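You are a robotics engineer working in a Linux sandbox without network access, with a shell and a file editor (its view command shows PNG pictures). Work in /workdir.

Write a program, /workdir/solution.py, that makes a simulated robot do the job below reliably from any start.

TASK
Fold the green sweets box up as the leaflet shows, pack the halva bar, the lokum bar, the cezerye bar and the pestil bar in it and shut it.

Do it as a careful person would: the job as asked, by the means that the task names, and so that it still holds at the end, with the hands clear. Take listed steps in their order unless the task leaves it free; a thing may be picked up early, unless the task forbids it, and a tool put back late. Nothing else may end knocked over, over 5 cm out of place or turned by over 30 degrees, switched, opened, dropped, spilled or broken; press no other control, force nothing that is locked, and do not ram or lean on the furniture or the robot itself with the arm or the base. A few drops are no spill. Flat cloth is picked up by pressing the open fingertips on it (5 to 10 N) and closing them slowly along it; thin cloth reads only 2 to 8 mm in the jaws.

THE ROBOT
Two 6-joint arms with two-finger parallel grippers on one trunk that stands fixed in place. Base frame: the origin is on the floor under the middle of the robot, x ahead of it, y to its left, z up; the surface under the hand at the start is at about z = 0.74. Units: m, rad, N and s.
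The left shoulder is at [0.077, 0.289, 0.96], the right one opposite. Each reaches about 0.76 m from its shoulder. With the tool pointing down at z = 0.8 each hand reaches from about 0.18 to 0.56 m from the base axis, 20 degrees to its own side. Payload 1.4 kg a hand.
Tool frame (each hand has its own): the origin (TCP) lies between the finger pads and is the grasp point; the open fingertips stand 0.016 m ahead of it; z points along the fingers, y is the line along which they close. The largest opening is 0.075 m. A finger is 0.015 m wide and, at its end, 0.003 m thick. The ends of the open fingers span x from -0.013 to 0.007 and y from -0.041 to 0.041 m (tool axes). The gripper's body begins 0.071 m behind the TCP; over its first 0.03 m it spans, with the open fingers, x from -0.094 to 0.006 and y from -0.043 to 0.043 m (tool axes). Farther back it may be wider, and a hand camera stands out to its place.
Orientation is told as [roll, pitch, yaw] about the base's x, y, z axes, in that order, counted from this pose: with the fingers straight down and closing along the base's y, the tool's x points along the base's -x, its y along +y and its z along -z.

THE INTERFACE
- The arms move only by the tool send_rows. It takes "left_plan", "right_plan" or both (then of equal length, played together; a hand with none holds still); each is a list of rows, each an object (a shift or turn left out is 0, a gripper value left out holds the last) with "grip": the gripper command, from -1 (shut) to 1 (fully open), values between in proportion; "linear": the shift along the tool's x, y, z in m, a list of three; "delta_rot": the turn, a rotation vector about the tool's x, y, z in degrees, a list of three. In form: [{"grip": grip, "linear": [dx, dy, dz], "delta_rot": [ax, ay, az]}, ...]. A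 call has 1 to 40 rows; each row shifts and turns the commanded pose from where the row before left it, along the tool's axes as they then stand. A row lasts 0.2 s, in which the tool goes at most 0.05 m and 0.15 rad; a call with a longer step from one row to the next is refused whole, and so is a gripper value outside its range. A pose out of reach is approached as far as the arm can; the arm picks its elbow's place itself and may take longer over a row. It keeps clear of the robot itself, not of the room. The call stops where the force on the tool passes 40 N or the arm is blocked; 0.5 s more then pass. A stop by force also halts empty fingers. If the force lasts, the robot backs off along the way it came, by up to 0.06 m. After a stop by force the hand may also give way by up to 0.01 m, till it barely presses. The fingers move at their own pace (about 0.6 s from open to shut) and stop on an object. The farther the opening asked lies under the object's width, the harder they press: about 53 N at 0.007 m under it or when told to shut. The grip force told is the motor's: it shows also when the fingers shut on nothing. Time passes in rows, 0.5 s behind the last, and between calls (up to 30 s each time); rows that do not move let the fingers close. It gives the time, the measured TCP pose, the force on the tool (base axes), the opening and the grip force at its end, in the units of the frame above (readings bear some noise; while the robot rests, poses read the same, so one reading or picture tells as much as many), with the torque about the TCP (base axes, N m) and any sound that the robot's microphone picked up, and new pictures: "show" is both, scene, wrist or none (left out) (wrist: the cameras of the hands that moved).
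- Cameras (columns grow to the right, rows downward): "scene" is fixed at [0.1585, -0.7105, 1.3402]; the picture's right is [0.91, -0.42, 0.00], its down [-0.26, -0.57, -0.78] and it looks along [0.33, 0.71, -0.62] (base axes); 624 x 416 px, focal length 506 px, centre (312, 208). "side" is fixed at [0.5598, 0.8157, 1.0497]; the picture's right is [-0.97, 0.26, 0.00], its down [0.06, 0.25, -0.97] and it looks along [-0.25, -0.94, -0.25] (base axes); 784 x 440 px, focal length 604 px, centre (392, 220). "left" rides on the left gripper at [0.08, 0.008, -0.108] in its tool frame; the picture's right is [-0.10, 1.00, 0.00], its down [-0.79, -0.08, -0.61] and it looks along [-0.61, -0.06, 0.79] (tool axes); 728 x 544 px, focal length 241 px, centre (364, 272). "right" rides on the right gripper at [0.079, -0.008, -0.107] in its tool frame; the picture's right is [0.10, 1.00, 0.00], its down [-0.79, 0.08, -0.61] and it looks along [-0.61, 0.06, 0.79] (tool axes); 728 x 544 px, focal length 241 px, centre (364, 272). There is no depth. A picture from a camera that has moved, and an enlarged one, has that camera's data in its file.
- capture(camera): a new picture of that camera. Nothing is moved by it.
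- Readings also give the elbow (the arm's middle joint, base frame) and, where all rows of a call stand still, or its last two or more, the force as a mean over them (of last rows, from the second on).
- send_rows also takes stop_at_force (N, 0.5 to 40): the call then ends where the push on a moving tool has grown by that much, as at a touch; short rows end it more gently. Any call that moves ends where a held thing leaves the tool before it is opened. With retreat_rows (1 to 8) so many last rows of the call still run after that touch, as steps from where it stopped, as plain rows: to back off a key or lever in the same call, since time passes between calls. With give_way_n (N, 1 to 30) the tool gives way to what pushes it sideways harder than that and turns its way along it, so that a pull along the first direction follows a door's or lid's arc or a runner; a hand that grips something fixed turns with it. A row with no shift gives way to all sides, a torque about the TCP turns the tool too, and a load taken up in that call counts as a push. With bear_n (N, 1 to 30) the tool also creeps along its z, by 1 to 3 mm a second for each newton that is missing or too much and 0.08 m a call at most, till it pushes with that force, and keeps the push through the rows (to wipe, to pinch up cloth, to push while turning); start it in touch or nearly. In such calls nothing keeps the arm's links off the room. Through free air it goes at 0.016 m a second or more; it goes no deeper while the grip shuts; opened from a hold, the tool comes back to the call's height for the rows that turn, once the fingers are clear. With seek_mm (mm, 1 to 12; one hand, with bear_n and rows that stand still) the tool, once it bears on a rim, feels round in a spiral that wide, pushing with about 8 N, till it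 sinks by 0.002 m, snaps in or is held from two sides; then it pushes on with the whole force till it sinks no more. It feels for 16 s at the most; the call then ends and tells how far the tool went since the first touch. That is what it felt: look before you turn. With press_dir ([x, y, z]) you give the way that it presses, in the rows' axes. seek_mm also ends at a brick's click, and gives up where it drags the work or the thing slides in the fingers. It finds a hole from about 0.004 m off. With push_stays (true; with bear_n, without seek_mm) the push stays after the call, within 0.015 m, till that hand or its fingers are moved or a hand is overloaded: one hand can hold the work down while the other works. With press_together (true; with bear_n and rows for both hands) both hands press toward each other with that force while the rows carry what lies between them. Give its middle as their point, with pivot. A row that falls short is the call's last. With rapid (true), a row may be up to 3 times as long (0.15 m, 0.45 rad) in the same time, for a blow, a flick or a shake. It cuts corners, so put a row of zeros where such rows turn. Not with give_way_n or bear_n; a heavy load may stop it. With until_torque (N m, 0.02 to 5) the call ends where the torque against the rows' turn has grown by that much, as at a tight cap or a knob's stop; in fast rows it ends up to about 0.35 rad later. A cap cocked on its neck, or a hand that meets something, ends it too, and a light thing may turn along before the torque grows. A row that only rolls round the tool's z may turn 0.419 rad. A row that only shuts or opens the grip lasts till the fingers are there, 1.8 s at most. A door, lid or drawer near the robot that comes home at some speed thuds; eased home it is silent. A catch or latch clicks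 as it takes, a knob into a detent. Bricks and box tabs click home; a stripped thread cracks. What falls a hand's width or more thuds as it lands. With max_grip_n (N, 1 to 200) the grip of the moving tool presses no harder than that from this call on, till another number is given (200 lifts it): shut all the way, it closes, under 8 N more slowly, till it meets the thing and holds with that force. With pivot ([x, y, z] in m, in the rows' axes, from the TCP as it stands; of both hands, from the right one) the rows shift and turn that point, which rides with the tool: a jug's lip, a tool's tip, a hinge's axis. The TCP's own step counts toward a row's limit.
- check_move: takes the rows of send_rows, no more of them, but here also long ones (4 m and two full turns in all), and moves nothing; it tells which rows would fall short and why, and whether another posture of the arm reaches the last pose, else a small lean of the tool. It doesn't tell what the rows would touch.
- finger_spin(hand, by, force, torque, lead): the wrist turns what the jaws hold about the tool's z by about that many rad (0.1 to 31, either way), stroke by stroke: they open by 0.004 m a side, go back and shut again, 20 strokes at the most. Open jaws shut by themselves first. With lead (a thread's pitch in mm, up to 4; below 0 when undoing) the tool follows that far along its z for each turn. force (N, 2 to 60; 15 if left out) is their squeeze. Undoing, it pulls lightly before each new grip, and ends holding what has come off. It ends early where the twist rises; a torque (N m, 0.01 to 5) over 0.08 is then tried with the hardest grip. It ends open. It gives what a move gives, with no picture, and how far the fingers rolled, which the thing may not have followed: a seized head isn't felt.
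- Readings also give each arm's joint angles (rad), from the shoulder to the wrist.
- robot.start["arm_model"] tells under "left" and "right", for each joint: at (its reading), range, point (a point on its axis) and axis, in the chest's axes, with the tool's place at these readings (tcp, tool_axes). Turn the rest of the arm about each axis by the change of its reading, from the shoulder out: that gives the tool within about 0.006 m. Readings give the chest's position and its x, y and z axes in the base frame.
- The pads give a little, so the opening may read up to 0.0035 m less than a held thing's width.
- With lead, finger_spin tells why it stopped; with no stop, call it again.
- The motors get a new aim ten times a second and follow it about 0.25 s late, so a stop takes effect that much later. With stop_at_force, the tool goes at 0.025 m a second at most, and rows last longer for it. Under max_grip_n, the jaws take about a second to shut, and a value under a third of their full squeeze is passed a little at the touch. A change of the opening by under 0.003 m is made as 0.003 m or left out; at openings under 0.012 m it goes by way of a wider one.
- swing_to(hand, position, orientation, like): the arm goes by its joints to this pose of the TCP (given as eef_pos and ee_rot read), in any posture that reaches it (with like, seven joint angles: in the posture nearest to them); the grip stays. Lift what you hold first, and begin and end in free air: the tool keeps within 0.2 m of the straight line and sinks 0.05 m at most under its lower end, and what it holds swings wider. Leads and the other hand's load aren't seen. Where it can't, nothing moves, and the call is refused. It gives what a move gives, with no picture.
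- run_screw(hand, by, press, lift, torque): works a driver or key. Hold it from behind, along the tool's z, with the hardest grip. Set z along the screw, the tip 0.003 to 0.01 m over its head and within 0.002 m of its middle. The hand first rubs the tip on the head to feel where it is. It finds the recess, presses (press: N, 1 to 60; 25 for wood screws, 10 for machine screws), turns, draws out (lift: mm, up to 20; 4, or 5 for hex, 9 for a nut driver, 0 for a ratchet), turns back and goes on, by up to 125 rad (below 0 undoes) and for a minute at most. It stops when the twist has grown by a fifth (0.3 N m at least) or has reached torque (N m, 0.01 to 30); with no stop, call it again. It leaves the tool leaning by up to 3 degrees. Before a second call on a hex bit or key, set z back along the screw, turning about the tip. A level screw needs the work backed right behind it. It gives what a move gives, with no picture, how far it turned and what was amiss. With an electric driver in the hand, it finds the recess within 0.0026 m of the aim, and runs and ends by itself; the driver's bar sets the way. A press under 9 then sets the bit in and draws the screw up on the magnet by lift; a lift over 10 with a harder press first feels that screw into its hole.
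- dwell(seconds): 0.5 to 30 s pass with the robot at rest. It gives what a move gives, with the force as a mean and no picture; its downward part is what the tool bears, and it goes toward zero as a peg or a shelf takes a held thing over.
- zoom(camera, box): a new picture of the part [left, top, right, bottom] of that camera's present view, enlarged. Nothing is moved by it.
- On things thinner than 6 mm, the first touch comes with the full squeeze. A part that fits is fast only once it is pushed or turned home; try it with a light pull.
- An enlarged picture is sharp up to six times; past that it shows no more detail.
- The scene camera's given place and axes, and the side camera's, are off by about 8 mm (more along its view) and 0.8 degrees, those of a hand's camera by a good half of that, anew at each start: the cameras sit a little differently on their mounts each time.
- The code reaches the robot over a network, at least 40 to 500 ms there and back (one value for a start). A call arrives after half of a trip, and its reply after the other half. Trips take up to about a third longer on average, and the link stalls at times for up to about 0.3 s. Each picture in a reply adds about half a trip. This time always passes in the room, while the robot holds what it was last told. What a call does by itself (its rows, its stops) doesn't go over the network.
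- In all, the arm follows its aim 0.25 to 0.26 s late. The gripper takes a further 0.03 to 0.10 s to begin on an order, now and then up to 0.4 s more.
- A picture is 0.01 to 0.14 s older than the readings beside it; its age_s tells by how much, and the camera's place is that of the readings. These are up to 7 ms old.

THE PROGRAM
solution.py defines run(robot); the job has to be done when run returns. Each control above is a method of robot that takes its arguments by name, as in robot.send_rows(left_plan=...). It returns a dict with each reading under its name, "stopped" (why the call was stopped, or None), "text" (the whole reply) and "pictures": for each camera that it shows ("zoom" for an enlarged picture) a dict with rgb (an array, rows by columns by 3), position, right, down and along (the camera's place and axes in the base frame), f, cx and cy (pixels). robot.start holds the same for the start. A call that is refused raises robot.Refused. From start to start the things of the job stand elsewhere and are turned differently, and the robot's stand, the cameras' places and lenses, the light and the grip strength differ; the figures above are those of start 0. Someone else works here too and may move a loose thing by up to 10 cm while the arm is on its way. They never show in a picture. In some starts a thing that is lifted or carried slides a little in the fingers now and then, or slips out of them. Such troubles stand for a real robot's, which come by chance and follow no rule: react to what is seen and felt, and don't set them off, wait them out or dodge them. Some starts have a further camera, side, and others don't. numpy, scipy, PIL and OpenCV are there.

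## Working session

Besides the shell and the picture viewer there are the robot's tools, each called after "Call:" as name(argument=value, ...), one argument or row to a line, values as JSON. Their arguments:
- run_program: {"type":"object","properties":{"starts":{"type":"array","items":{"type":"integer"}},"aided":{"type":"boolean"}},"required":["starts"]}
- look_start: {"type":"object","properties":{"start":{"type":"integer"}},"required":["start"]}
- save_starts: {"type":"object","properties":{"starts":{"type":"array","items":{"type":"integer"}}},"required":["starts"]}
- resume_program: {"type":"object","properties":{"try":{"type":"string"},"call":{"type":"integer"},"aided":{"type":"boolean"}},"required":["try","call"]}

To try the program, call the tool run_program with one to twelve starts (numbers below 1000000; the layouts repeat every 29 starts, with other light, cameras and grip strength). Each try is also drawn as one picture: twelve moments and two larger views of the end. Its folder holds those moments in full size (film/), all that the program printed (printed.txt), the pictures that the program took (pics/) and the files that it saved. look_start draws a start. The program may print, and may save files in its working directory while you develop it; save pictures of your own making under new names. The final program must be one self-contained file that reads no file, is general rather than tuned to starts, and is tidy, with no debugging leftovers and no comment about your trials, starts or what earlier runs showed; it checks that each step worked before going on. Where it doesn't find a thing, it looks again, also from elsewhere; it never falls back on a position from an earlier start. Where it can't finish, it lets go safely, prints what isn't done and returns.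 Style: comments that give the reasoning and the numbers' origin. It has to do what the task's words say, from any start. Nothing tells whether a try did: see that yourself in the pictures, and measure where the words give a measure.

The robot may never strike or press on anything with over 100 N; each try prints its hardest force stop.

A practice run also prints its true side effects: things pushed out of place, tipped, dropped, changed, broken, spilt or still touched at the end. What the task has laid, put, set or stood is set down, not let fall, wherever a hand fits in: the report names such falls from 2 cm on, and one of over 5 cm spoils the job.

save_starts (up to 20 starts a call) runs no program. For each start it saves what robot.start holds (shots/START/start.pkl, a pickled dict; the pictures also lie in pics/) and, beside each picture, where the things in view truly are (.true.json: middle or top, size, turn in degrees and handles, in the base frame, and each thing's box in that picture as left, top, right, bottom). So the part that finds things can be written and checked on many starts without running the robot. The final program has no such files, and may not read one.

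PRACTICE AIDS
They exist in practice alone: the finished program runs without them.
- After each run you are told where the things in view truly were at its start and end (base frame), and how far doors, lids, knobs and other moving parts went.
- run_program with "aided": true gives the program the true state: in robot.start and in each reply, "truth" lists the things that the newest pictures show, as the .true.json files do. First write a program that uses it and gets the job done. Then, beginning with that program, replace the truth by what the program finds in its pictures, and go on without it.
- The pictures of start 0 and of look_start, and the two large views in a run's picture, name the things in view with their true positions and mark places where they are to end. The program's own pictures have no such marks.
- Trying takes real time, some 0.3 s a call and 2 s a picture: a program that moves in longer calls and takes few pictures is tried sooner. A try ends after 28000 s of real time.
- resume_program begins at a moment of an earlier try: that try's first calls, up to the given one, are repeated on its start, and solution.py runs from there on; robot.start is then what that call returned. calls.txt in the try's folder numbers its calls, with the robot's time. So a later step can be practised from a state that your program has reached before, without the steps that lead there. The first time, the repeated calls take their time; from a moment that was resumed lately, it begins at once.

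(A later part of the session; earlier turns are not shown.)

```bash
cd /workdir; cat dev/core.py dev/plan.py
```

```text
# ---------------------------------------------------------------- hands
HANDS = ('left', 'right')
TABLE = 0.74
TIP = np.array([0.0, 0.0, 0.016])
PEAK = np.array([0.006, 0.0, 0.0155])
OPEN = 0.075

def carried(pose, before, after):
    """Poses that have moved with the box."""
    Q = after.R @ before.R.T
    return after.pos + (pose[0] - before.pos) @ Q.T, Q @ pose[1]

class Key:
    """One step of a hand, for one variant or an array of them: the true pose, the jaws' opening, the state of the
    box then, and the force and torque that the hand exerts. `loads` lists (force, tool point at which it acts)."""
    def __init__(self, p, R, opening=0.0, box=None, loads=(), ask=None):
        self.p, self.R, self.opening, self.box = p, R, opening, box
        self.ask = opening if ask is None else ask
        self.cost = 0.0
        self.into = None          # the way into a panel that resists with an unknown force
        self.push = np.zeros(p.shape[:-1] + (6,))
        for force, point in loads:
            self.push[..., :3] += force
            self.push[..., 3:] += np.cross(apply(R, point), force)
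    def one(self):
        key = Key(self.p[0], self.R[0], self.opening, self.box, ask=self.ask)
        key.push, key.into = self.push[0], self.into
        return key
    def plus(self, force):
        key = Key(self.p, self.R, self.opening, self.box, [(force, TIP)], self.ask)
        key.push += self.push
        return key
    def carried(self, before, after):
        """The same step when the box is at another place."""
        key = Key(*carried((self.p, self.R), before, after), self.opening, after.with_(self.box.ang), ask=self.ask)
        key.push = (self.push.reshape(-1, 3) @ before.R @ after.R.T).reshape(self.push.shape)
        return key
    def off(self, shift, opening=None, box=None):
        """The same pose, shifted and without load."""
        return Key(self.p + shift, self.R, self.opening if opening is None else opening, box or self.box)

class Hand:
    def __init__(self, start, name):
        self.name, self.chain = name, Chain(start, name)
        self.q = self.chain.q0.copy()
        self.slack = np.zeros(6)      # side of the gear play that each joint rests on, -1 to 1
        self.read(start)
        self.cmd = self.q.copy()      # joint angles of the commanded pose
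        self.sense = np.zeros(6)      # side of the friction band that the command is on
        self.band = np.array([[-6, -25, -26, -14, -10, -11], [6, 25, 10, 17, 10, 11]]) / 1000
        self.aim = self.q.copy()      # joint angles wanted at the end of the last move
        self.push = np.zeros(6)       # force and torque about the TCP that it is to exert
        self.opening = OPEN
        self.holds = None             # the panel that it presses on the table
        self.err = np.zeros(24)
    def read(self, r):
        self.stands_at(np.array(r[self.name + '_eef_pos'], float), rot_of(r[self.name + '_ee_rot']), np.array(r[self.name + '_joint angles'], float)[JOINTS])
        self.force = np.array(r[self.name + '_ft_force'], float)
        self.width = float(r[self.name + '_grip_width'])
    def stands_at(self, p_read, R_read, q):
        """The pose is told more finely than the joint angles, so these are fitted to it."""
        self.p_read, self.R_read = p_read, R_read
        p, R, J = self.chain.jac(q)
        q = q + np.linalg.solve(J.T @ J + 1e-5 * np.eye(6), J.T @ np.r_[p_read - p, lg(R_read @ R.T)])
        self.travel = np.abs(q - self.q)
        self.slack = np.clip(self.slack + (q - self.q) / 0.012, -1, 1)
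        self.q = q
    def true(self, q=None, err=None, slack=None):
        q = self.q if q is None else q
        e = self.err if err is None else err
        slack = self.slack if slack is None else slack
        p, R = self.chain.fk(q + e[:6] + e[6:12] * slack)
        return p + e[12:15] + R @ e[18:21], rv(e[15:18]) @ R
    def camera(self, err=None):
        e = self.err if err is None else err
        p, R = self.true(err=e)
        Q = rv(e[21:24])
        return p + R @ (PEAK + Q @ (self.eye[0] - PEAK)), R @ Q @ self.eye[1]
    def key(self, q=None):
        s = Key(*self.true(q), self.width, ask=self.opening)
        s.push = self.push
        return s
    def tip(self, point=TIP):
        p, R = self.true()
        return p + R @ point
    def solve(self, p, R, slack):
        """Joint readings at which the hand truly has this pose."""
        e = self.err
        shift = e[:6] + e[6:12] * slack
        q, room, _ = self.chain.ik(p - e[12:15] - R @ e[18:21], rv(-e[15:18]) @ R)
        return q - shift, room
    def command(self, q, sense, push):
        lo, hi = self.band
        q = self.chain.loaded(q, push) if np.any(push) else q
        return np.clip(q + (lo + hi) / 2 + sense * (hi - lo) / 2, self.chain.lo + 0.01, self.chain.hi - 0.01)
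    def told(self, p, R, push):
        """Roughly the pose that is commanded when the hand truly has this one."""
        return self.chain.fk(self.command(self.solve(p, R, 0)[0], 0, push))
    def learn(self, before):
        """A move against next to no force shows how far each joint trails its command."""
        miss = self.aim - self.q
        for j in np.flatnonzero((np.abs(self.sense) == 1) & (((self.q - before) * self.sense > 0.004) | (miss * self.sense > 0))):
            self.band[int(self.sense[j] > 0), j] += 0.5 * np.clip(miss[j], -0.012, 0.012)
        middle, half = np.clip(self.band.mean(0), -0.04, 0.04), np.clip((self.band[1] - self.band[0]) / 2, 0.002, 0.05)
        self.band = np.array([middle - half, middle + half])
    def follow(self, poses, pushes):
        """Commands that lead the hand through true poses, each a friction band ahead of the joints."""
        out, slack = [], self.slack.copy()
        if not np.any(self.push):
            self.aim = self.q
        for i, (p, R) in enumerate(poses):
            q, room = self.solve(p, R, slack)
            if room < 0:
                note('out of reach', self.name, np.round(p, 3), round(room, 3))
            slack = np.clip(slack + (q - self.aim) / 0.012, -1, 1)
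            self.sense = np.clip(self.sense + (q - self.aim) / 0.002, -1, 1)
            self.aim = q
            self.push = np.array(pushes[i], float)
            out.append(self.command(q, self.sense, self.push))
        return out
    def rows(self, commands):
        out = []
        for q in commands:
            (p0, Ra), (p1, Rb) = self.chain.fk(self.cmd), self.chain.fk(q)
            w = lg(Ra.T @ Rb)
            n = int(max(np.linalg.norm(p1 - p0) / 0.049, np.linalg.norm(w) / 0.148)) + 1
            for i in range(n):
                out.append({'linear': ((Ra @ rv(w * i / n)).T @ (p1 - p0) / n).tolist(), 'delta_rot': np.degrees(w / n).tolist()})
            self.cmd = q
        return out

def between(a, b, point=TIP, step=0.02, turn=6.0, least=1):
    """Poses from a (left out) to b that move the given tool point along a straight line."""
    (pa, Ra), (pb, Rb) = a, b
    ta, tb, w = pa + Ra @ point, pb + Rb @ point, lg(Rb @ Ra.T)
    n = max(least, int(max(np.linalg.norm(tb - ta) / step, np.degrees(np.linalg.norm(w)) / turn)) + 1)
    out = []
    for u in np.arange(1, n + 1) / n:
        R = rv(u * w) @ Ra
        out.append((ta + u * (tb - ta) - R @ point, R))
    return out

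def pose_at(P, R, point=TIP):
    return np.asarray(P, float) - R @ point, R

class World:
    """The robot and one Kalman filter over the box, both arms' errors and the fixed cameras' errors."""
    NB = 4 + len(HINGES)
    def __init__(self, robot):
        self.robot, self.last = robot, robot.start
        self.hands = {h: Hand(robot.start, h) for h in HANDS}
        self.fixed = {c: View(p) for c, p in robot.start['pictures'].items() if c not in HANDS}
        self.cam_err = {c: np.zeros(6) for c in self.fixed}
        sd = [0.05, 0.05, 0.002, 0.3] + [0.002] * len(HINGES)
        self.slot = {}
        for h, hand in self.hands.items():
            v = View(robot.start['pictures'][h])
            hand.eye = hand.mount = (v.pos - hand.p_read) @ hand.R_read, hand.R_read.T @ v.R
            self.slot[h] = slice(len(sd), len(sd) + 24)
            sd += [0.015, 0.015, 0.02, 0.035, 0.035, 0.035] + [0.004, 0.003, 0.003, 0.008, 0.008, 0.012] + LOCAL_SD + [0.004] * 3 + [0.007] * 3
        for c in self.fixed:
            self.slot[c] = slice(len(sd), len(sd) + 6)
            sd += [0.01] * 3 + [0.012] * 3
        self.P = np.diag(np.square(sd))
        self.box, self.things = None, {}
    def took(self, r):
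        self.last = r
        for h, hand in self.hands.items():
            hand.read(r)
            keep = np.exp(-np.linalg.norm(hand.travel) / 0.6)
            k = np.arange(12, 18) + self.slot[h].start
            hand.err[12:18] *= keep
            self.P[k] *= keep
            self.P[:, k] *= keep
            self.P[k, k] += (1 - keep ** 2) * np.square(LOCAL_SD)
        return r
    def play(self, commands, opening=None, rest=2, **options):
        plans = {h: self.hands[h].rows(c) for h, c in commands.items()}
        for h, w in (opening or {}).items():
            w = np.atleast_1d(w)
            self.hands[h].opening = w[-1]
            plans[h] = plans.get(h) or [{} for _ in w]
            for i, width in enumerate(w):
                plans[h][i * len(plans[h]) // len(w)]['grip'] = float(np.clip(2 * width / OPEN - 1, -1, 1))
        n = max(map(len, plans.values())) + rest
        for i in range(0, n, 40):
            part = {h + '_plan': [dict(row) for row in (p + [{'linear': [0, 0, 0]}] * n)[i:min(n, i + 40)]] for h, p in plans.items()}
            r = self.took(self.robot.send_rows(**part, **options))
            if r['stopped'] or 'out of reach' in r['text']:
                note('STOP', r['stopped'], [l for l in r['text'].split('\n') if 'reach' in l])
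                for h in plans:
                    hand = self.hands[h]
                    hand.cmd, hand.aim, hand.push = hand.q.copy(), hand.q.copy(), np.zeros(6)
                return False
        return True
    def shift_state(self, dx):
        b = self.box
        self.box = Box(b.pos + dx[:3], axis_turn((0, 0, 1), dx[3]) @ b.R, {n: b.ang[n] + np.degrees(d) for n, d in zip(HINGES, dx[4:])})
        for h, hand in self.hands.items():
            hand.err += dx[self.slot[h]]
        for c in self.fixed:
            self.cam_err[c] += dx[self.slot[c]]
    def loosen(self, shift=0.0, turn=0.0, **angles):
        for k, s in ((0, shift), (1, shift), (3, np.radians(turn))):
            self.P[k, k] += s * s
    def unsure(self, name, angle, sd):
        k = 4 + HINGES.index(name)
        self.P[k], self.P[:, k] = 0, 0
        self.P[k, k] = np.radians(sd) ** 2
        self.box.ang[name] = angle
    def place_view(self, camera, pic):
        """The view at its corrected place, and how that place depends on the filter's state."""
        v = View(pic)
        H = np.zeros((6, len(self.P)))
        if camera in self.hands:
            hand = self.hands[camera]
            R = v.R @ hand.mount[1].T
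            hand.stands_at(v.pos - R @ hand.mount[0], R, hand.q)
            v.pos, v.R = hand.camera()
            for j in range(24):
                p, R = hand.camera(hand.err + 1e-5 * np.eye(24)[j])
                H[:, self.slot[camera].start + j] = np.r_[p - v.pos, lg(R @ v.R.T)] / 1e-5
            v.noise = [0.0003] * 3 + [0.002] * 3
        else:
            e = self.cam_err[camera]
            v.pos, v.R = self.fixed[camera].pos + e[:3], rv(e[3:]) @ self.fixed[camera].R
            H[:, self.slot[camera]] = np.eye(6)
            v.noise = [0.0003] * 3 + [0.0002] * 3
        v.H, v.camera = H, camera
        balls = [shape_of(self, h) for h in HANDS]
        v.balls = np.concatenate([b[0][0] for b in balls]), np.concatenate([b[2] for b in balls])
        return v
    def update(self, views, reaches=(0.012, 0.006, 0.003, 0.002, 0.0015)):
        H = np.vstack([np.eye(self.NB, len(self.P))] + [v.H for v in views])
        S = H @ self.P @ H.T + np.diag(np.square([1e-5] * self.NB + sum((v.noise for v in views), [])))
        z, S_after, info = fit(self.box, views, S, reaches)
        K = self.P @ H.T @ np.linalg.inv(S)
        self.shift_state(K @ z)
        self.P -= K @ (S - S_after) @ K.T
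        self.P = (self.P + self.P.T) / 2
        return info
LOCAL_SD = [0.0015] * 3 + [0.006] * 3

def fit(box, views, prior, reaches):
    """The step of the box's pose, its creases and each camera's pose that makes the outlines match."""
    nb = World.NB
    x = np.zeros(len(prior))
    stiffness = np.linalg.inv(prior)
    first = [(v.pos.copy(), v.R.copy()) for v in views]
    def place(x):
        for i, (v, (p, R)) in enumerate(zip(views, first)):
            d = x[nb + 6 * i:nb + 6 * i + 6]
            v.pos, v.R = p + d[:3], rv(d[3:]) @ R
        return Box(box.pos + x[:3], axis_turn((0, 0, 1), x[3]) @ box.R, {n: box.ang[n] + np.degrees(d) for n, d in zip(HINGES, x[4:])})
    for reach in reaches:
        b = place(x)
        Rs, ts = b.frames()
        rs, Js, ws, noises, panels, seen = [], [], [], [], [], []
        for i, v in enumerate(views):
            e = visible_edges(b, v)
            off, w = find_edges(v, e, reach)
            m = w > 0
            k, scale = E_PANEL[e['k'][m]], e['scale'][m]
            P = ts[k] + np.einsum('nij,nj->ni', Rs[k], e['flat'][m])
            q, n = (P - v.pos) @ v.R, e['normal'][m]
            g = np.c_[n, -np.sum(n * q[:, :2], 1) / q[:, 2]] @ v.R.T    # metres across the edge per metre of the point
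            J = np.zeros((len(P), len(x)))
            J[:, :3], J[:, 3] = g, np.cross(P - b.pos, g)[:, 2]
            for j, name in enumerate(HINGES):
                R, t = Rs[j + 1], ts[j + 1]
                J[:, 4 + j] = RIDES[j + 1, k] * (np.cross(P - t - R @ PANELS[name]['pivot'], g) @ (R @ PANELS[name]['axis']))
            J[:, nb + 6 * i:nb + 6 * i + 6] = -np.c_[g, np.cross(P - v.pos, g)]
            rs.append(-off[m] / scale), Js.append(J), ws.append(w[m]), noises.append(np.hypot(0.0005, 0.7 / scale))
            panels.append(k), seen.append(E_PANEL[e['k']])
        r, J, weight, noise, panel, seen = map(np.concatenate, (rs, Js, ws, noises, panels, seen))
        dx = np.zeros(len(x))
        for width in (reach, reach / 2, reach / 4, reach / 4):
            c = np.maximum(width, noise)
            w = 0.5 * weight / (1 + ((r + J @ dx) / c) ** 2) ** 2 / c ** 2
            A = J.T @ (J * w[:, None]) + stiffness
            dx = -np.linalg.solve(A, J.T @ (w * r) + stiffness @ x)
        x += dx
    place(x)
    good = np.abs(r + J @ dx) < 1.5 * noise
    info = {n: (int(np.sum(good & (panel == i))), int(np.sum(seen == i))) for i, n in enumerate(NAMES)}
    info['all'] = int(good.sum()), len(seen)
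    return x, np.linalg.inv(A), info

def _rides():
    M = np.eye(len(NAMES))
    for i, n in enumerate(NAMES[1:], 1):
        M[:, i] += M[:, NAMES.index(PANELS[n]['parent'])]
    return M
RIDES = _rides()   # RIDES[a, b] is 1 where panel b moves with crease a
# ---------------------------------------------------------------- choosing poses and ways
class Trouble(Exception):
    """A step that can't be done as planned."""

def other(h):
    return HANDS[h == 'left']

def panel_blocks(box):
    """A thin block for each panel that stands off the table."""
    out = {}
    for name, R, t in zip(NAMES, *box.frames()):
        ring = PANELS[name]['outline']
        lo, hi = ring.min(0), ring.max(0)
        if (ring @ R[2, :2] + t[2]).max() > box.pos[2] + 0.003:
            out[name] = t + R[:, :2] @ (lo + hi) / 2, R, np.r_[(hi - lo) / 2, CARD / 2]
    return out

def shape_of(W, h, keys=None):
    """The balls of an arm at these keys, or as it stands: true centres, commanded centres and radii."""
    hand, true, told = W.hands[h], [], []
    for s in keys or [hand.key()]:
        p, R = map(np.array, zip((s.p, s.R), hand.told(s.p, s.R, s.push) if keys else hand.chain.fk(hand.cmd)))
        c, r = arm_balls(p, R, hand.chain.ik(p, R)[2], s.opening)
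        true.append(c[0]), told.append(c[1])
    return np.array(true), np.array(told), r
NOBODY = [], [], None

def eased(x):
    return np.minimum(x, 1 + 0.1 * (np.minimum(x, 4) - 1))

DEPTH = np.r_[TIP[2] - hand_balls(0)[:, 2], [1] * ARM_BALLS]     # of each ball behind the fingertips
MARGIN = np.clip(0.003 + 0.1 * DEPTH, 0, 0.012)                  # grows from the tips, whose place is known best
SOME = (DEPTH > 0.06) | (np.arange(len(DEPTH)) % 3 == 0)

def clearance(c, r, blocks, touching=(), table=True):
    """For each pose, the least gap of its balls from the table and the blocks, in margins."""
    depth = DEPTH[:len(r)]
    gap = np.where((depth > 0.02) & table, c[..., 2] - r - TABLE - CARD, 1)
    low, high = c.min((0, 1)) - 0.09, c.max((0, 1)) + 0.09
    for name, b in blocks.items():
        size = np.abs(b[1]) @ b[2]
        if np.all(b[0] + size > low) and np.all(b[0] - size < high):
            gap = np.minimum(gap, np.where(depth > 0.045 if name in touching else True, block_gap(c, r, b), 1))
    return eased((gap / MARGIN[:len(r)]).min(1))

def ease(W, h, p, R, opening, box=None, mate=None, touching=(), floor=-1.0, push=0.0):
    """How well each pose suits: 1 and more is roomy, under 0 it is out of reach or meets something.
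    The fingers may meet the panels and things named in `touching`; poses under `floor` aren't worked out further."""
    hand = W.hands[h]
    mate = shape_of(W, other(h)) if mate is None else mate
    trunk = {name: b for name, b in TRUNK.items() if name != h}
    score = np.full(len(p), 2.0)
    # The true pose must clear the room; the commanded one, which the robot checks itself, must clear the robot.
    for told in (0, 1):
        k = np.flatnonzero(score > floor)
        pk, Rk = hand.told(p[k], R[k], np.broadcast_to(push, (len(p), 6))[k]) if told else (p[k], R[k])
        _, room, joints = hand.chain.ik(pk, Rk)
        score[k] = np.minimum(score[k], eased((room + 0.02) / 0.05 if told else (room - 0.03) / 0.2))
        m = score[k] > floor
        if not m.any():
            break
        k, (c, r) = k[m], arm_balls(pk[m], Rk[m], joints[m], opening)
        if told:
            score[k] = np.minimum(score[k], clearance(c, r + 0.004, trunk, table=False))
        else:
            score[k] = np.minimum(score[k], clearance(c, r, {**trunk, **W.things, **panel_blocks(box or W.box)}, touching))
        for one in mate[told]:
            m = score[k] > floor
            if m.any():
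                gap = ball_gap(c[m][:, SOME], r[SOME], one[None, SOME], mate[2][SOME])
                score[k[m]] = np.minimum(score[k[m]], eased((gap - 0.005 * told) / 0.012))
    return score

JOINT_REACH = np.array([1, 1, 1, 0.7, 0.6, 0.35])   # how far a joint's turn moves the hand, roughly
def dense(qs, step=0.025):
    out = [qs[0][None]]
    for a, b in zip(qs, qs[1:]):
        n = int(np.max(np.abs(b - a) * JOINT_REACH) / step) + 1
        out.append(a + (b - a) * np.arange(1, n + 1)[:, None] / n)
    return np.concatenate(out)

def find_way(W, h, goal, opening, mate=None):
    """Joint waypoints from where the hand is to a pose, or None: the shortest clear way over a lazily checked roadmap."""
    hand = W.hands[h]
    chain, start = hand.chain, hand.true(hand.aim)
    ends = np.array([chain.ik(*start)[0], chain.ik(*goal)[0]])
    def worth(qs):
        return ease(W, h, *chain.fk(qs), opening, mate=mate)
    at_ends = worth(ends)
    def clear(qs):
        # Near its two ends the way need not be better than they are.
        away = np.abs((qs[:, None] - ends) * JOINT_REACH).max(2)
        return worth(qs) >= np.minimum(0.9, (at_ends - 0.25 + 6 * away).min(1))
    if at_ends[1] < -0.5:
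        return None
    if clear(dense(ends)).all():
        return ends
    rng = np.random.default_rng(0)
    nodes = [ends]
    for p, R in (start, goal):
        back = rng.uniform(0.01, 0.14, (50, 1)) * (rng.uniform(0, 1, (50, 1)) * (UP + R[:, 2]) - R[:, 2] + rng.normal(0, 0.25, (50, 3)))
        nodes.append(chain.ik(p + back, np.tile(R, (50, 1, 1)))[0])
    u = rng.uniform(0, 1, (200, 1))
    nodes.append(u * ends[0] + (1 - u) * ends[1] + rng.normal(0, 1, (200, 6)) * [0.35, 0.3, 0.3, 0.25, 0.25, 0.4] + [-0.15, -0.2, 0, 0, 0, 0])
    nodes = np.concatenate(nodes)
    nodes = np.r_[ends, nodes[2:][clear(nodes[2:]) & np.all((nodes[2:] > chain.lo) & (nodes[2:] < chain.hi), 1)]]
    # Long hops are dear, as they are less likely to be clear.
    length = np.linalg.norm((nodes[:, None] - nodes) * JOINT_REACH, axis=2) ** 1.3 + 0.05
    checked = set()
    for _ in range(150):
        dist, before = dijkstra(length, indices=0, return_predecessors=True)
        if np.isinf(dist[1]):
            break
        way = [1]
        while way[-1]:
            way.append(before[way[-1]])
        for a, b in zip(way, way[1:]):
            if (a, b) not in checked:
                if not clear(dense(nodes[[a, b]])).all():
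                    length[a, b] = length[b, a] = 0
                    break
                checked.add((a, b))
        else:
            return nodes[way[::-1]]
    return None

def follow_way(W, h, way, opening):
    hand = W.hands[h]
    qs = dense(way, 0.08)[1:]
    before = hand.q.copy()
    if abs(opening - hand.opening) > 0.002:
        W.play({}, {h: opening})
    if not W.play({h: hand.follow(list(zip(*hand.chain.fk(qs))), np.zeros((len(qs), 6)))}, rest=3):
        raise Trouble('the way was blocked')
    hand.learn(before)

def travel(W, h, goal, opening):
    """Go to a pose through free air; the other hand makes room if it must."""
    let_go(W, h)
    way = find_way(W, h, goal, opening)
    if way is None:
        park(W, other(h))
        way = find_way(W, h, goal, opening)
    if way is None:
        raise Trouble('no clear way')
    follow_way(W, h, way, opening)

def move(W, h, keys, step=0.008, chunk=3, **options):
    """Straight lines through the keys. Where the hand has no load it goes a few rows at a time, making up for its lag."""
    hand = W.hands[h]
    a, rows = hand.key(hand.aim), []
    for b in keys:
        part = between((a.p, a.R), (b.p, b.R), step=step, least=int(abs(b.ask - a.ask) / 0.02) + 1)
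        for j, pose in enumerate(part):
            u = (j + 1) / len(part)
            rows.append((pose, a.push + u * (b.push - a.push), a.ask + u * (b.ask - a.ask) if b.ask and a.ask else b.ask))
        a = b
    while rows:
        free = not np.any(rows[0][1])
        n = next((i for i, row in enumerate(rows) if np.any(row[1]) == free or free and i == chunk), len(rows))
        (poses, pushes, widths), rows, before = zip(*rows[:n]), rows[n:], hand.q
        learns = free and not np.any(hand.push)
        if not W.play({h: hand.follow(poses, pushes)}, {h: widths}, rest=1, **options):
            return False
        if learns:
            hand.learn(before)
    return True

def drive(W, h, keys, most=6.0, **options):
    """Go through keys that push a panel, adding as much force as it takes to keep up with them."""
    extra = 0.01
    for key in keys:
        if not (trace if TRACE[0] else move)(W, h, [key.plus(extra * key.into)], **options):
            return False
        lag = (key.p + key.R @ TIP - W.hands[h].tip()) @ key.into
        extra = np.clip(extra + 150 * lag, 0.01, most)     # the arm gives about 1 mm to 0.25 N
    return True

def settle(W, h, key, within=0.0015):
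    """Repeat a key until the fingertips are there."""
    for _ in range(3):
        if np.linalg.norm(W.hands[h].tip() - key.p - key.R @ TIP) < within:
            break
        move(W, h, [key])

def let_go(W, h):
    """Take a pressing hand off the card: straight up, or it drags the box along."""
    hand = W.hands[h]
    if hand.holds:
        p, R = hand.true(hand.aim)
        hand.holds = None
        move(W, h, [Key(p + d, R, hand.opening) for d in (0.002 * UP, 0.008 * UP, 0.012 * UP - 0.015 * R[:, 2])])
        W.loosen(0.002, 1)

def leaning(lean, toward, spin):
    """Tool axes with the hand leaning by `lean` toward the bearing `toward`, camera first at bearing `spin` (degrees)."""
    lean, toward, spin = np.broadcast_arrays(*map(np.radians, (lean, toward, spin)))
    axis = np.stack([-np.sin(toward), np.cos(toward), 0 * toward], -1)
    return rv(axis * lean[..., None]) @ rv((spin - np.pi)[..., None] * UP) @ R0

def grid(*ranges):
    return [g.ravel() for g in np.meshgrid(*ranges, indexing='ij')]

def lowest_corner(R, opening=0.0):
    """The point of the fingertips that meets a level surface first."""
    down = -R[..., 2, :]
    return np.stack([0.0005 + 0.0055 * np.clip(down[..., 0] * 10, -1, 1), (opening / 2 + 0.0023) * np.clip(down[..., 1] * 10, -1, 1), 0 * down[..., 0] + TIP[2]], -1)

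def park(W, h):
    let_go(W, h)
    s = 1 if h == 'left' else -1
    for x, y, z in ((0.30, 0.30, 0.93), (0.28, 0.38, 0.97), (0.32, 0.24, 1.0)):
        way = find_way(W, h, (np.array([x, s * y, z]), leaning(15, 180 - s * 20, 180 - s * 20)), W.hands[h].opening)
        if way is not None:
            return follow_way(W, h, way, W.hands[h].opening)
    raise Trouble('no way back')
```

```bash
cd /workdir; cat dev/fold.py
```

```text
# ---------------------------------------------------------------- a fingertip on a panel
def _finger_edges():
    """Points along the four long edges of a finger: x, y from the pad, z."""
    up = np.r_[np.arange(0, 0.016, 0.001), np.arange(0.016, 0.047, 0.002)]
    thick = 0.0025 + 0.17 * up + 0.25 * np.maximum(up - 0.026, 0)
    front, rear = 0 * up + 0.006, -0.0053 - 0.85 * up
    return np.concatenate([np.c_[x, y, TIP[2] - up] for x, y in ((front, 0 * up), (front, thick), (rear, 0 * up), (rear, 0.0013 + thick / 2))])
FINGER_EDGES = _finger_edges()
SHUT_EDGES = np.r_[FINGER_EDGES, FINGER_EDGES * [1, -1, 1]]

def within(name, uv):
    """Whether points in the flat blank's axes lie on a panel (its convex hull)."""
    ring = cv2.convexHull(PANELS[name]['outline'].astype(np.float32))[:, 0].astype(float)
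    t = np.roll(ring, -1, 0) - ring
    return np.all(uv @ np.c_[t[:, 1], -t[:, 0]].T <= np.sum(ring * np.c_[t[:, 1], -t[:, 0]], 1) + 1e-7, -1)

def normal(box, name, face=-1):
    return face * box.frames()[0][NAMES.index(name)][:, 2]

def way_off(box, name, face=-1):
    """The way off a panel's face: along its normal, but never down into the table."""
    away = normal(box, name, face)
    away[2] = max(away[2], 0)
    return away / np.linalg.norm(away)

def touch(box, name, spot, R, opening, face=-1, finger=None):
    """TCP places, one for each R, at which a fingertip lies on a face of a panel (-1: the box's outside) at `spot` (mm).
    Where the finger's shank meets the panel's edge first, it stays that much short.
    `finger` is the side (+-1 along the tool's y) of the one that touches, if the jaws are open.
    Also gives the places of contact in the flat blank's axes."""
    Rs, ts = box.frames()
    Rp, t = Rs[NAMES.index(name)], ts[NAMES.index(name)]
    if finger is None:
        rays, tip = SHUT_EDGES @ R.transpose(0, 2, 1), R @ TIP
    else:
        side = np.stack([1 + 0 * finger, finger, 1 + 0 * finger], -1)[:, None]
        rays = ((FINGER_EDGES + [0, opening / 2, 0]) * side) @ R.transpose(0, 2, 1)
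        tip = R @ TIP + R[..., 1] * finger[:, None] * opening / 2
    p = box.at(*spot, 0, name) - tip
    # The tip stays a centimetre under the panel's highest edge, so that this can't slip off it.
    brim = (PANELS[name]['outline'] @ Rp[2, :2]).max() + t[2]
    p[:, 2] = np.maximum(np.minimum(p[:, 2], brim - 0.011 - tip[:, 2]), box.pos[2] - rays[..., 2].min(1))
    away = way_off(box, name, face)
    local, d = (p[:, None] + rays - t) @ Rp, away @ Rp
    shift = (face * CARD / 2 - local[..., 2]) / d[2]
    hits = local[..., :2] + shift[..., None] * d[:2]
    shift = np.where(within(name, hits), shift, 0)
    return p + shift.max(1)[:, None] * away, hits[np.arange(len(p)), shift.argmax(1)]

def lever(name, uv):
    """How far points of a panel are from its crease."""
    x, y, _ = PANELS[name]['axis']
    return np.abs((uv - PANELS[name]['pivot'][:2]) @ [-y, x])

# A crease bent this far (degrees) ... keeps this much; past about 115 degrees it is crushed and keeps more.
PEAKS, KEPT = (0, 12, 42, 106, 138, 160), (0, 0, 17, 56, 82, 102)
def keeps(peak):
    return np.interp(peak, PEAKS, KEPT)

def peak_for(kept):
    return np.interp(kept, KEPT[1:], PEAKS[1:])

def turns(angles, axis):
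    return rv(np.radians(angles)[:, None] * np.eye(3)[axis])

# ---------------------------------------------------------------- strokes
class Stroke:
    """A move in many variants. keys(box, k) lists its steps for the variants k; the first and last are in free air.
    `touching` names the panels that the fingers are meant to meet."""
    def __init__(self, box, keys, cost, touching):
        steps = keys(box, np.arange(len(cost)))
        self.box, self.keys, self.touching = box, keys, touching
        self.cost = cost + np.max([s.cost + 0 * cost for s in steps], 0)
        self.samples = [steps[i] for i in sorted({*np.linspace(0, len(steps) - 1, 9).astype(int), 1})]
        # How well the hand clears the box itself is the same wherever the box lies.
        self.bound = np.full(len(cost), 1.3)
        for s in self.samples:
            k, balls = np.flatnonzero(self.bound > 0), hand_balls(s.opening)
            if len(k):
                c = s.p[k, None] + balls[:, :3] @ s.R[k].transpose(0, 2, 1)
                self.bound[k] = np.minimum(self.bound[k], clearance(c, balls[:, 3], panel_blocks(s.box), touching))
    def rate(self, W, h, box, quick=False):
        """The best variants for a hand, with their ease less their cost; reach sifts them before clearance does."""
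        samples = [s if box is self.box else s.carried(self.box, box) for s in (self.samples[2::3] if quick else self.samples)]
        k = np.flatnonzero(self.bound > 0.15)
        score = self.bound[k]
        for step in ('reach', 'clearance'):
            for s in samples:
                if len(k):
                    new = (W.hands[h].chain.ik(s.p[k], s.R[k])[1] - 0.03) / 0.2 if step == 'reach' else ease(W, h, s.p[k], s.R[k], s.opening, s.box, NOBODY, self.touching, 0.1, s.push[k])
                    score = np.minimum(score, new)
                    k, score = k[score > 0.15], score[score > 0.15]
            order = np.argsort(self.cost[k] - score)
            if step == 'reach':
                order = order[:150:3] if quick else order[:400]
            k, score = k[order], score[order]
        return [(worth, h, i) for worth, i in zip(score - self.cost[k], k[:60])]
    def steps(self, box, i):
        return [s.one() for s in self.keys(box, np.array([i]))]

def sweep(W, h, steps):
    """The balls of an arm along a stroke."""
    return shape_of(W, h, [steps[j] for j in np.linspace(0, len(steps) - 1, 6).astype(int)])

def press_poses(W, h, places, states, mate, force):
    """Poses of the shut fingers on these places (listed best first), best first, each with its worth."""
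    i, lean, toward, spin = grid(np.arange(len(places)), (12, 26, 38, 50), np.arange(0, 360, 30), np.arange(0, 360, 24))
    R = leaning(lean, toward, spin)
    p = np.array(places)[i] - apply(R, lowest_corner(R))
    cost = 0.002 * lean + 0.02 * i
    score = np.minimum((W.hands[h].chain.ik(p, R)[1] - 0.03) / 0.2, 1.3)
    for box, who in [(states[0], (mate[0][::max(1, len(mate[0]) - 1)], [], mate[2]))] + [(b, NOBODY) for b in states[1:]] + [(states[0], mate)]:
        k = np.flatnonzero(score > 0.15)
        k = k[np.argsort((cost - score)[k])]
        if who is mate:
            score[k[150:]], k = 0, k[:150]
        if len(k):
            score[k] = np.minimum(score[k], ease(W, h, p[k], R[k], 0.0, box, who, floor=0.15, push=np.r_[-force * UP, 0, 0, 0]))
    return [(score[k] - cost[k], (p[k], R[k])) for k in np.argsort(cost - score)[:4] if score[k] > 0.15]

def press(W, h, pose, force):
    """Come down on the box's floor from just above, looking first, and keep it pressed on the table."""
    before = W.box
    look(W, [h])
    p, R = carried(pose, before, W.box)
    move(W, h, [Key(p + 0.004 * UP, R)] + [Key(p, R, loads=[(-u * force * UP, TIP)]) for u in (0.2, 0.6, 1)])
    W.hands[h].holds = True
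    W.loosen(0.002, 1)

HOLD = 10.0
def pair(W, stroke, box, spots):
    """The best hand and variant for a stroke with the box at this place, and poses for the other hand on the spots."""
    options = sorted(sum((stroke.rate(W, h, box) for h in HANDS), []), reverse=True)
    best = -9, None, None, None
    for worth, h, i in options[:1] + options[2:40:7]:
        if worth < best[0] + 0.15:
            break
        if not spots:
            return worth, h, i, None
        steps = stroke.steps(box, i)
        states = [steps[j].box for j in (0, len(steps) // 3, len(steps) * 2 // 3, -4)]
        poses = press_poses(W, other(h), [box.at(*s, 1.5) for s in spots], states, sweep(W, h, steps), HOLD)
        if poses and min(worth, poses[0][0]) > best[0]:
            best = min(worth, poses[0][0]), h, i, poses
    return best

# ---------------------------------------------------------------- sliding the box to where a stroke is easy
def shifted(box, d):
    """The box moved by x, y (m) and turned (degrees)."""
    return Box(box.pos + [d[0], d[1], 0], Rz(d[2]) @ box.R, box.ang)

def slide_path(W, d):
    """The steps of a slide, which turns the box before, while or after shifting it, or None. The box must
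    meet nothing on the way, and its floor must stay where the table is known to be."""
    Rs, ts = W.box.frames()
    rim = (ts[E_PANEL] + apply(Rs[E_PANEL], E_POINT))[::3] - W.box.pos
    end = shifted(W.box, d)
    if any(cv2.pointPolygonTest(W.table, end.at(x, y)[:2].tolist(), False) < 0 for x in (-90, 90) for y in (-60, 60)):
        return None
    for corner in np.array([np.array(d) / 2, (d[0], d[1], 0), (0, 0, d[2])]):
        path = np.concatenate([np.linspace(a, b, int(np.abs((b - a) / [0.02, 0.02, 7]).max()) + 2) for a, b in ((0 * corner, corner), (corner, d))])
        points = np.array([W.box.pos + [x, y, 0] + rim @ Rz(turn).T for x, y, turn in path])
        gap = np.min([block_gap(points, 0, b).min(1) for b in (TRUNK['plate'], TRUNK['column'], *W.things.values())], 0)
        if gap.min() >= min(0.012, gap[0] - 0.001):
            return path
    return None

def handles(box):
    """Places where the jaws can pinch a standing wall: panel, spot and the bearing of its outside."""
    out = [('side' + t, (s * 120, y), 90 - 90 * s) for t, s in SIDES for y in (0, -30, 30) if box.ang['side' + t] > 55]
    return out + [('front', (x, -90), -90) for x in (0, -40, 40) if min(box.ang[n] for n in ('front', 'top', 'inner')) > 80]
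SIDES = (('+', 1), ('-', -1))

def slide_stroke(box, path):
    """The jaws pinch a wall and take the box along, lifted a little so that they don't press it on the table."""
    grips = handles(box)
    j, side, flip = grid(np.arange(len(grips)), np.arange(-40, 41, 10), (90, -90))
    out = np.array([g[2] for g in grips])[j]
    R_all = turns(out, 2) @ turns(side, 0) @ turns(flip, 2) @ R0
    def keys(box, k):
        def key(d, lift, opening):
            b = shifted(box, d)
            R = b.R @ R_all[k]
            return Key(np.array([b.at(*spot, 0, name) for name, spot, _ in grips])[j[k]] + lift * UP - R @ TIP, R, max(opening, 0.004), b, ask=opening)
        first = [key(path[0], 0.05, 0.034), key(path[0], 0, 0.034)] + [key(path[0], 0, 0)] * 5
        return first + [key(d, 0.004, 0) for d in path] + [key(path[-1], 0, 0)] + [key(path[-1], z, 0.034) for z in (0, 0, 0.05)]
    return Stroke(box, keys, 0.003 * np.abs(side) + 0.03 * (j % 3 > 0), [g[0] for g in grips] + ['top', 'inner'])

def better_place(W, stroke, spots, now):
    """The slide that makes a stroke easiest for the least effort, or None; found by sampling ever closer round the best."""
    rng = np.random.default_rng(0)
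    def effort(d):
        return 0.1 + 1.2 * np.hypot(d[0], d[1]) + 0.002 * abs(d[2])
    found = []
    for spread in (1, 1.5, 0.5, 0.3):
        middle = max(found)[1] if found and spread < 1 else np.r_[(np.array([0.38, 0]) - W.box.pos[:2]) / 2, 0]
        tries = middle + spread * rng.normal(0, 1, (200, 3)) * [0.04, 0.06, 30]
        for d in itertools.islice((d for d in tries if slide_path(W, d) is not None), 20):
            b = shifted(W.box, d)
            worths = [max([o[0] for o in stroke.rate(W, h, b, True)], default=-1) for h in HANDS]
            if spots:
                far = [np.linalg.norm(b.pos[:2] - W.hands[other(h)].chain.foot[:2]) for h in HANDS]
                worths = np.minimum(worths, (0.64 - np.array(far)) / 0.1)
            found.append((min(max(worths), 1.0) - effort(d), tuple(d)))
    best = now, None
    for guess, d in sorted(found, reverse=True)[:8]:
        if guess > best[0] + 0.1:
            worth = min(pair(W, stroke, shifted(W.box, d), spots)[0], pair(W, slide_stroke(W.box, slide_path(W, d)), W.box, ())[0] + 0.4, 1.0) - effort(d)
            best = max(best, (worth, d), key=lambda o: o[0])
    return best[1]

def get_ready(W, stroke, spots=(), may_slide=True):
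    """Bring one hand to the stroke's start and set the other on the floor at one of the spots. Gives hand and variant."""
    worth, h, i, poses = pair(W, stroke, W.box, spots)
    for _ in range(3):
        d = better_place(W, stroke, spots, worth) if may_slide and worth < 0.55 and handles(W.box) else None
        if d is None:
            break
        note('SLIDE', round(worth, 2), np.round(d, 3))
        perform(W, slide_stroke(W.box, slide_path(W, d)), may_slide=False, max_grip_n=20)
        W.box = shifted(W.box, d)
        W.loosen(0.008, 3)
        look(W, [*HANDS, *W.fixed], WIDE)
        worth, h, i, poses = pair(W, stroke, W.box, spots)
        if worth > 0.3:
            break
    if h is None:
        raise Trouble('out of reach')
    note('READY', h, i, round(worth, 2))
    g, steps = other(h), stroke.steps(W.box, i)
    holder, mate = W.hands[g], sweep(W, h, steps)
    p, R = holder.true()
    stays = min(ease(W, g, p[None] + 0.004 * UP, R[None], holder.width, s.box, mate, push=holder.push)[0] for s in steps[::4])
    if spots and holder.holds and stays > 0.7 and min(np.linalg.norm(W.box.at(*s) - holder.tip()) for s in spots) < 0.025:
        way = find_way(W, h, (steps[0].p, steps[0].R), steps[0].opening)
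        if way is not None:
            follow_way(W, h, way, steps[0].opening)
            return h, i
    let_go(W, g)
    if not spots and stays < 0.9:
        park(W, g)
    travel(W, h, (steps[0].p, steps[0].R), steps[0].opening)
    if not spots:
        return h, i
    for _, (p, R) in poses:
        way = find_way(W, g, (p + 0.02 * UP, R), 0.0)
        if way is not None:
            follow_way(W, g, way, 0.0)
            press(W, g, (p, R), HOLD)
            return h, i
    raise Trouble('no way for the holding hand')
WIDE = (0.03, 0.02, 0.012, 0.006, 0.003, 0.002, 0.0015)

def push_stroke(box, name, spots, path, carry=0.0, face=-1, touching=(), count=2500):
    """Shut fingertips push a panel through `path`, a list of crease angles. While the panel is low the finger's
    shank carries its edge by friction, pressing against it with the force `carry`."""
    rng = np.random.default_rng(0)
    j = rng.integers(len(spots), size=count)
    lean, toward, spin, follow = (rng.uniform(0, 1, (count, 4)) ** [0.7, 1, 1, 2] * [52, 360, 360, 0.6]).T
    R_all = box.R.T @ leaning(lean, toward, spin)
    # The hand may turn along with the panel by the share `follow`.
    turned = [lg(box.R.T @ box.with_(a).frames()[0][NAMES.index(name)] @ box.with_(path[len(path) // 3]).frames()[0][NAMES.index(name)].T @ box.R) for a in path]
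    def keys(box, k):
        out = []
        for angles, turn in zip(path, turned):
            b, R = box.with_(angles), box.R @ rv(follow[k, None] * turn) @ R_all[k]
            p, uv = np.zeros((len(k), 3)), np.zeros((len(k), 2))
            for n in np.unique(j[k]):
                p[j[k] == n], uv[j[k] == n] = touch(b, name, spots[n], R[j[k] == n], 0.0, face)
            outward, away = normal(b, name, face), way_off(b, name, face)
            key = Key(p, R, 0.0, b, [(-carry * np.clip(-outward[2] / 0.5 - 0.3, 0, 1) * away, TIP)])
            # Bad are a contact near the crease, a finger that points away from the face, and one that overhangs a low edge.
            key.into, key.cost = -away, 30 * np.maximum(lever(name, np.array(spots[0]) / 1000) - 0.004 - lever(name, uv), 0)
            key.cost += 0.3 * np.maximum(R[..., 2] @ outward, 0)
            if outward[2] < -0.6:
                rays = SHUT_EDGES @ R.transpose(0, 2, 1)
                height, ahead = rays[..., 2] - rays[..., 2].min(1, keepdims=True), -rays @ away
                ramp = np.degrees((np.where(height < 0.004, ahead, -1).max(1) - np.where(height < 0.018, ahead, -1).max(1)) / 0.014)
                key.cost += 0.004 * (25 - np.degrees(-R[..., 2] @ away)).clip(0) + 0.04 * np.maximum(-12 - ramp, 0)
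            out.append(key)
        def off(key):
            return [key.off(-0.007 * key.into), key.off(-0.009 * key.into - 0.035 * key.R[..., 2])]
        return off(out[0])[::-1] + out + off(out[-1])
    return Stroke(box, keys, 0.002 * lean + 0.04 * j + 0.15 * follow, (name, *touching))

def jaw_axes(out, tilt, side, flip):
    """Tool axes, in the box's, with the jaws closing along the bearing `out`; `tilt` lifts the outer finger."""
    return Rz(out) @ Ry(-tilt) @ turns(side, 0) @ turns(flip, 2) @ R0

def jaw_tip(out, side, flip, which, opening):
    """The lowest corner of the outer (1) or inner (-1) finger's pad, in tool axes."""
    R = jaw_axes(out, 0, side, flip)
    return np.c_[lowest_corner(R)[:, 0], which * np.sign(R[..., 1] @ Rz(out)[:, 0]) * opening / 2, 0 * side + TIP[2]]

def scoop_stroke(box, shares, name, edges, out, rise, press=20.0, span=0.066):
    """One fingertip presses the card on the table, the other squeezes a panel's cut edge and lifts it by friction
    as the hand tilts. `shares` tells how the bend spreads over the creases between the two."""
    j, side, flip = grid(np.arange(len(edges)), np.arange(-40, 41, 8), (90, -90))
    def keys(box, k):
        o = box.R @ Rz(out)[:, 0]
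        def tip(which, w):
            return jaw_tip(out, side[k], flip[k], which, w)
        def edge(b):
            return np.array([b.at(*e, -1.5, name) for e in edges])[j[k]]
        # The inner fingertip stays where it is set down; the outer one starts on the table.
        foot = edge(box) * [1, 1, 0] + (box.pos[2] + CARD / 2) * UP - span * o
        under = edge(box)[0, 2] - (box.pos[2] - CARD / 2)
        def key(b, inner, outer, opening=None):
            d = edge(b)[0] - foot[0]
            d = np.array([d @ o, d[2]])
            R = box.R @ jaw_axes(out, np.degrees(np.arctan2(d[1], d[0]) - np.arcsin(under / np.linalg.norm(d))), side[k], flip[k])
            w = opening or np.sqrt(d @ d - under ** 2)
            return Key(foot - apply(R, tip(-1, w)), R, w, b, [(-inner * press * UP, tip(-1, w)), (-outer * press * UP, tip(1, w))], opening or 0.0)
        wide = min(span + 0.012, OPEN)
        down = key(box, 0.2, 0.15, wide)
        steps = [down.off(0.02 * UP), down.off(0.004 * UP), down, key(box, 0.65, 0.35, wide)] + [key(box, 0.65, 0.35)] * 4
        for a in np.linspace(0, rise, int(rise / 5) + 1):
            b = box.with_({n: box.ang[n] + share * a for n, share in shares.items()})
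            steps.append(key(b, 1, 0))
        rest = box.with_({n: max(keeps(b.ang[n]), box.ang[n]) for n in shares})
        end = key(b, 0.4, 0, wide)
        return steps + [end, end.off(0.006 * UP + 0.003 * o, box=rest), end.off(0.03 * UP + 0.003 * o, box=rest)]
    return Stroke(box, keys, 0.004 * np.abs(side) + 0.03 * j, (name, *shares))
```

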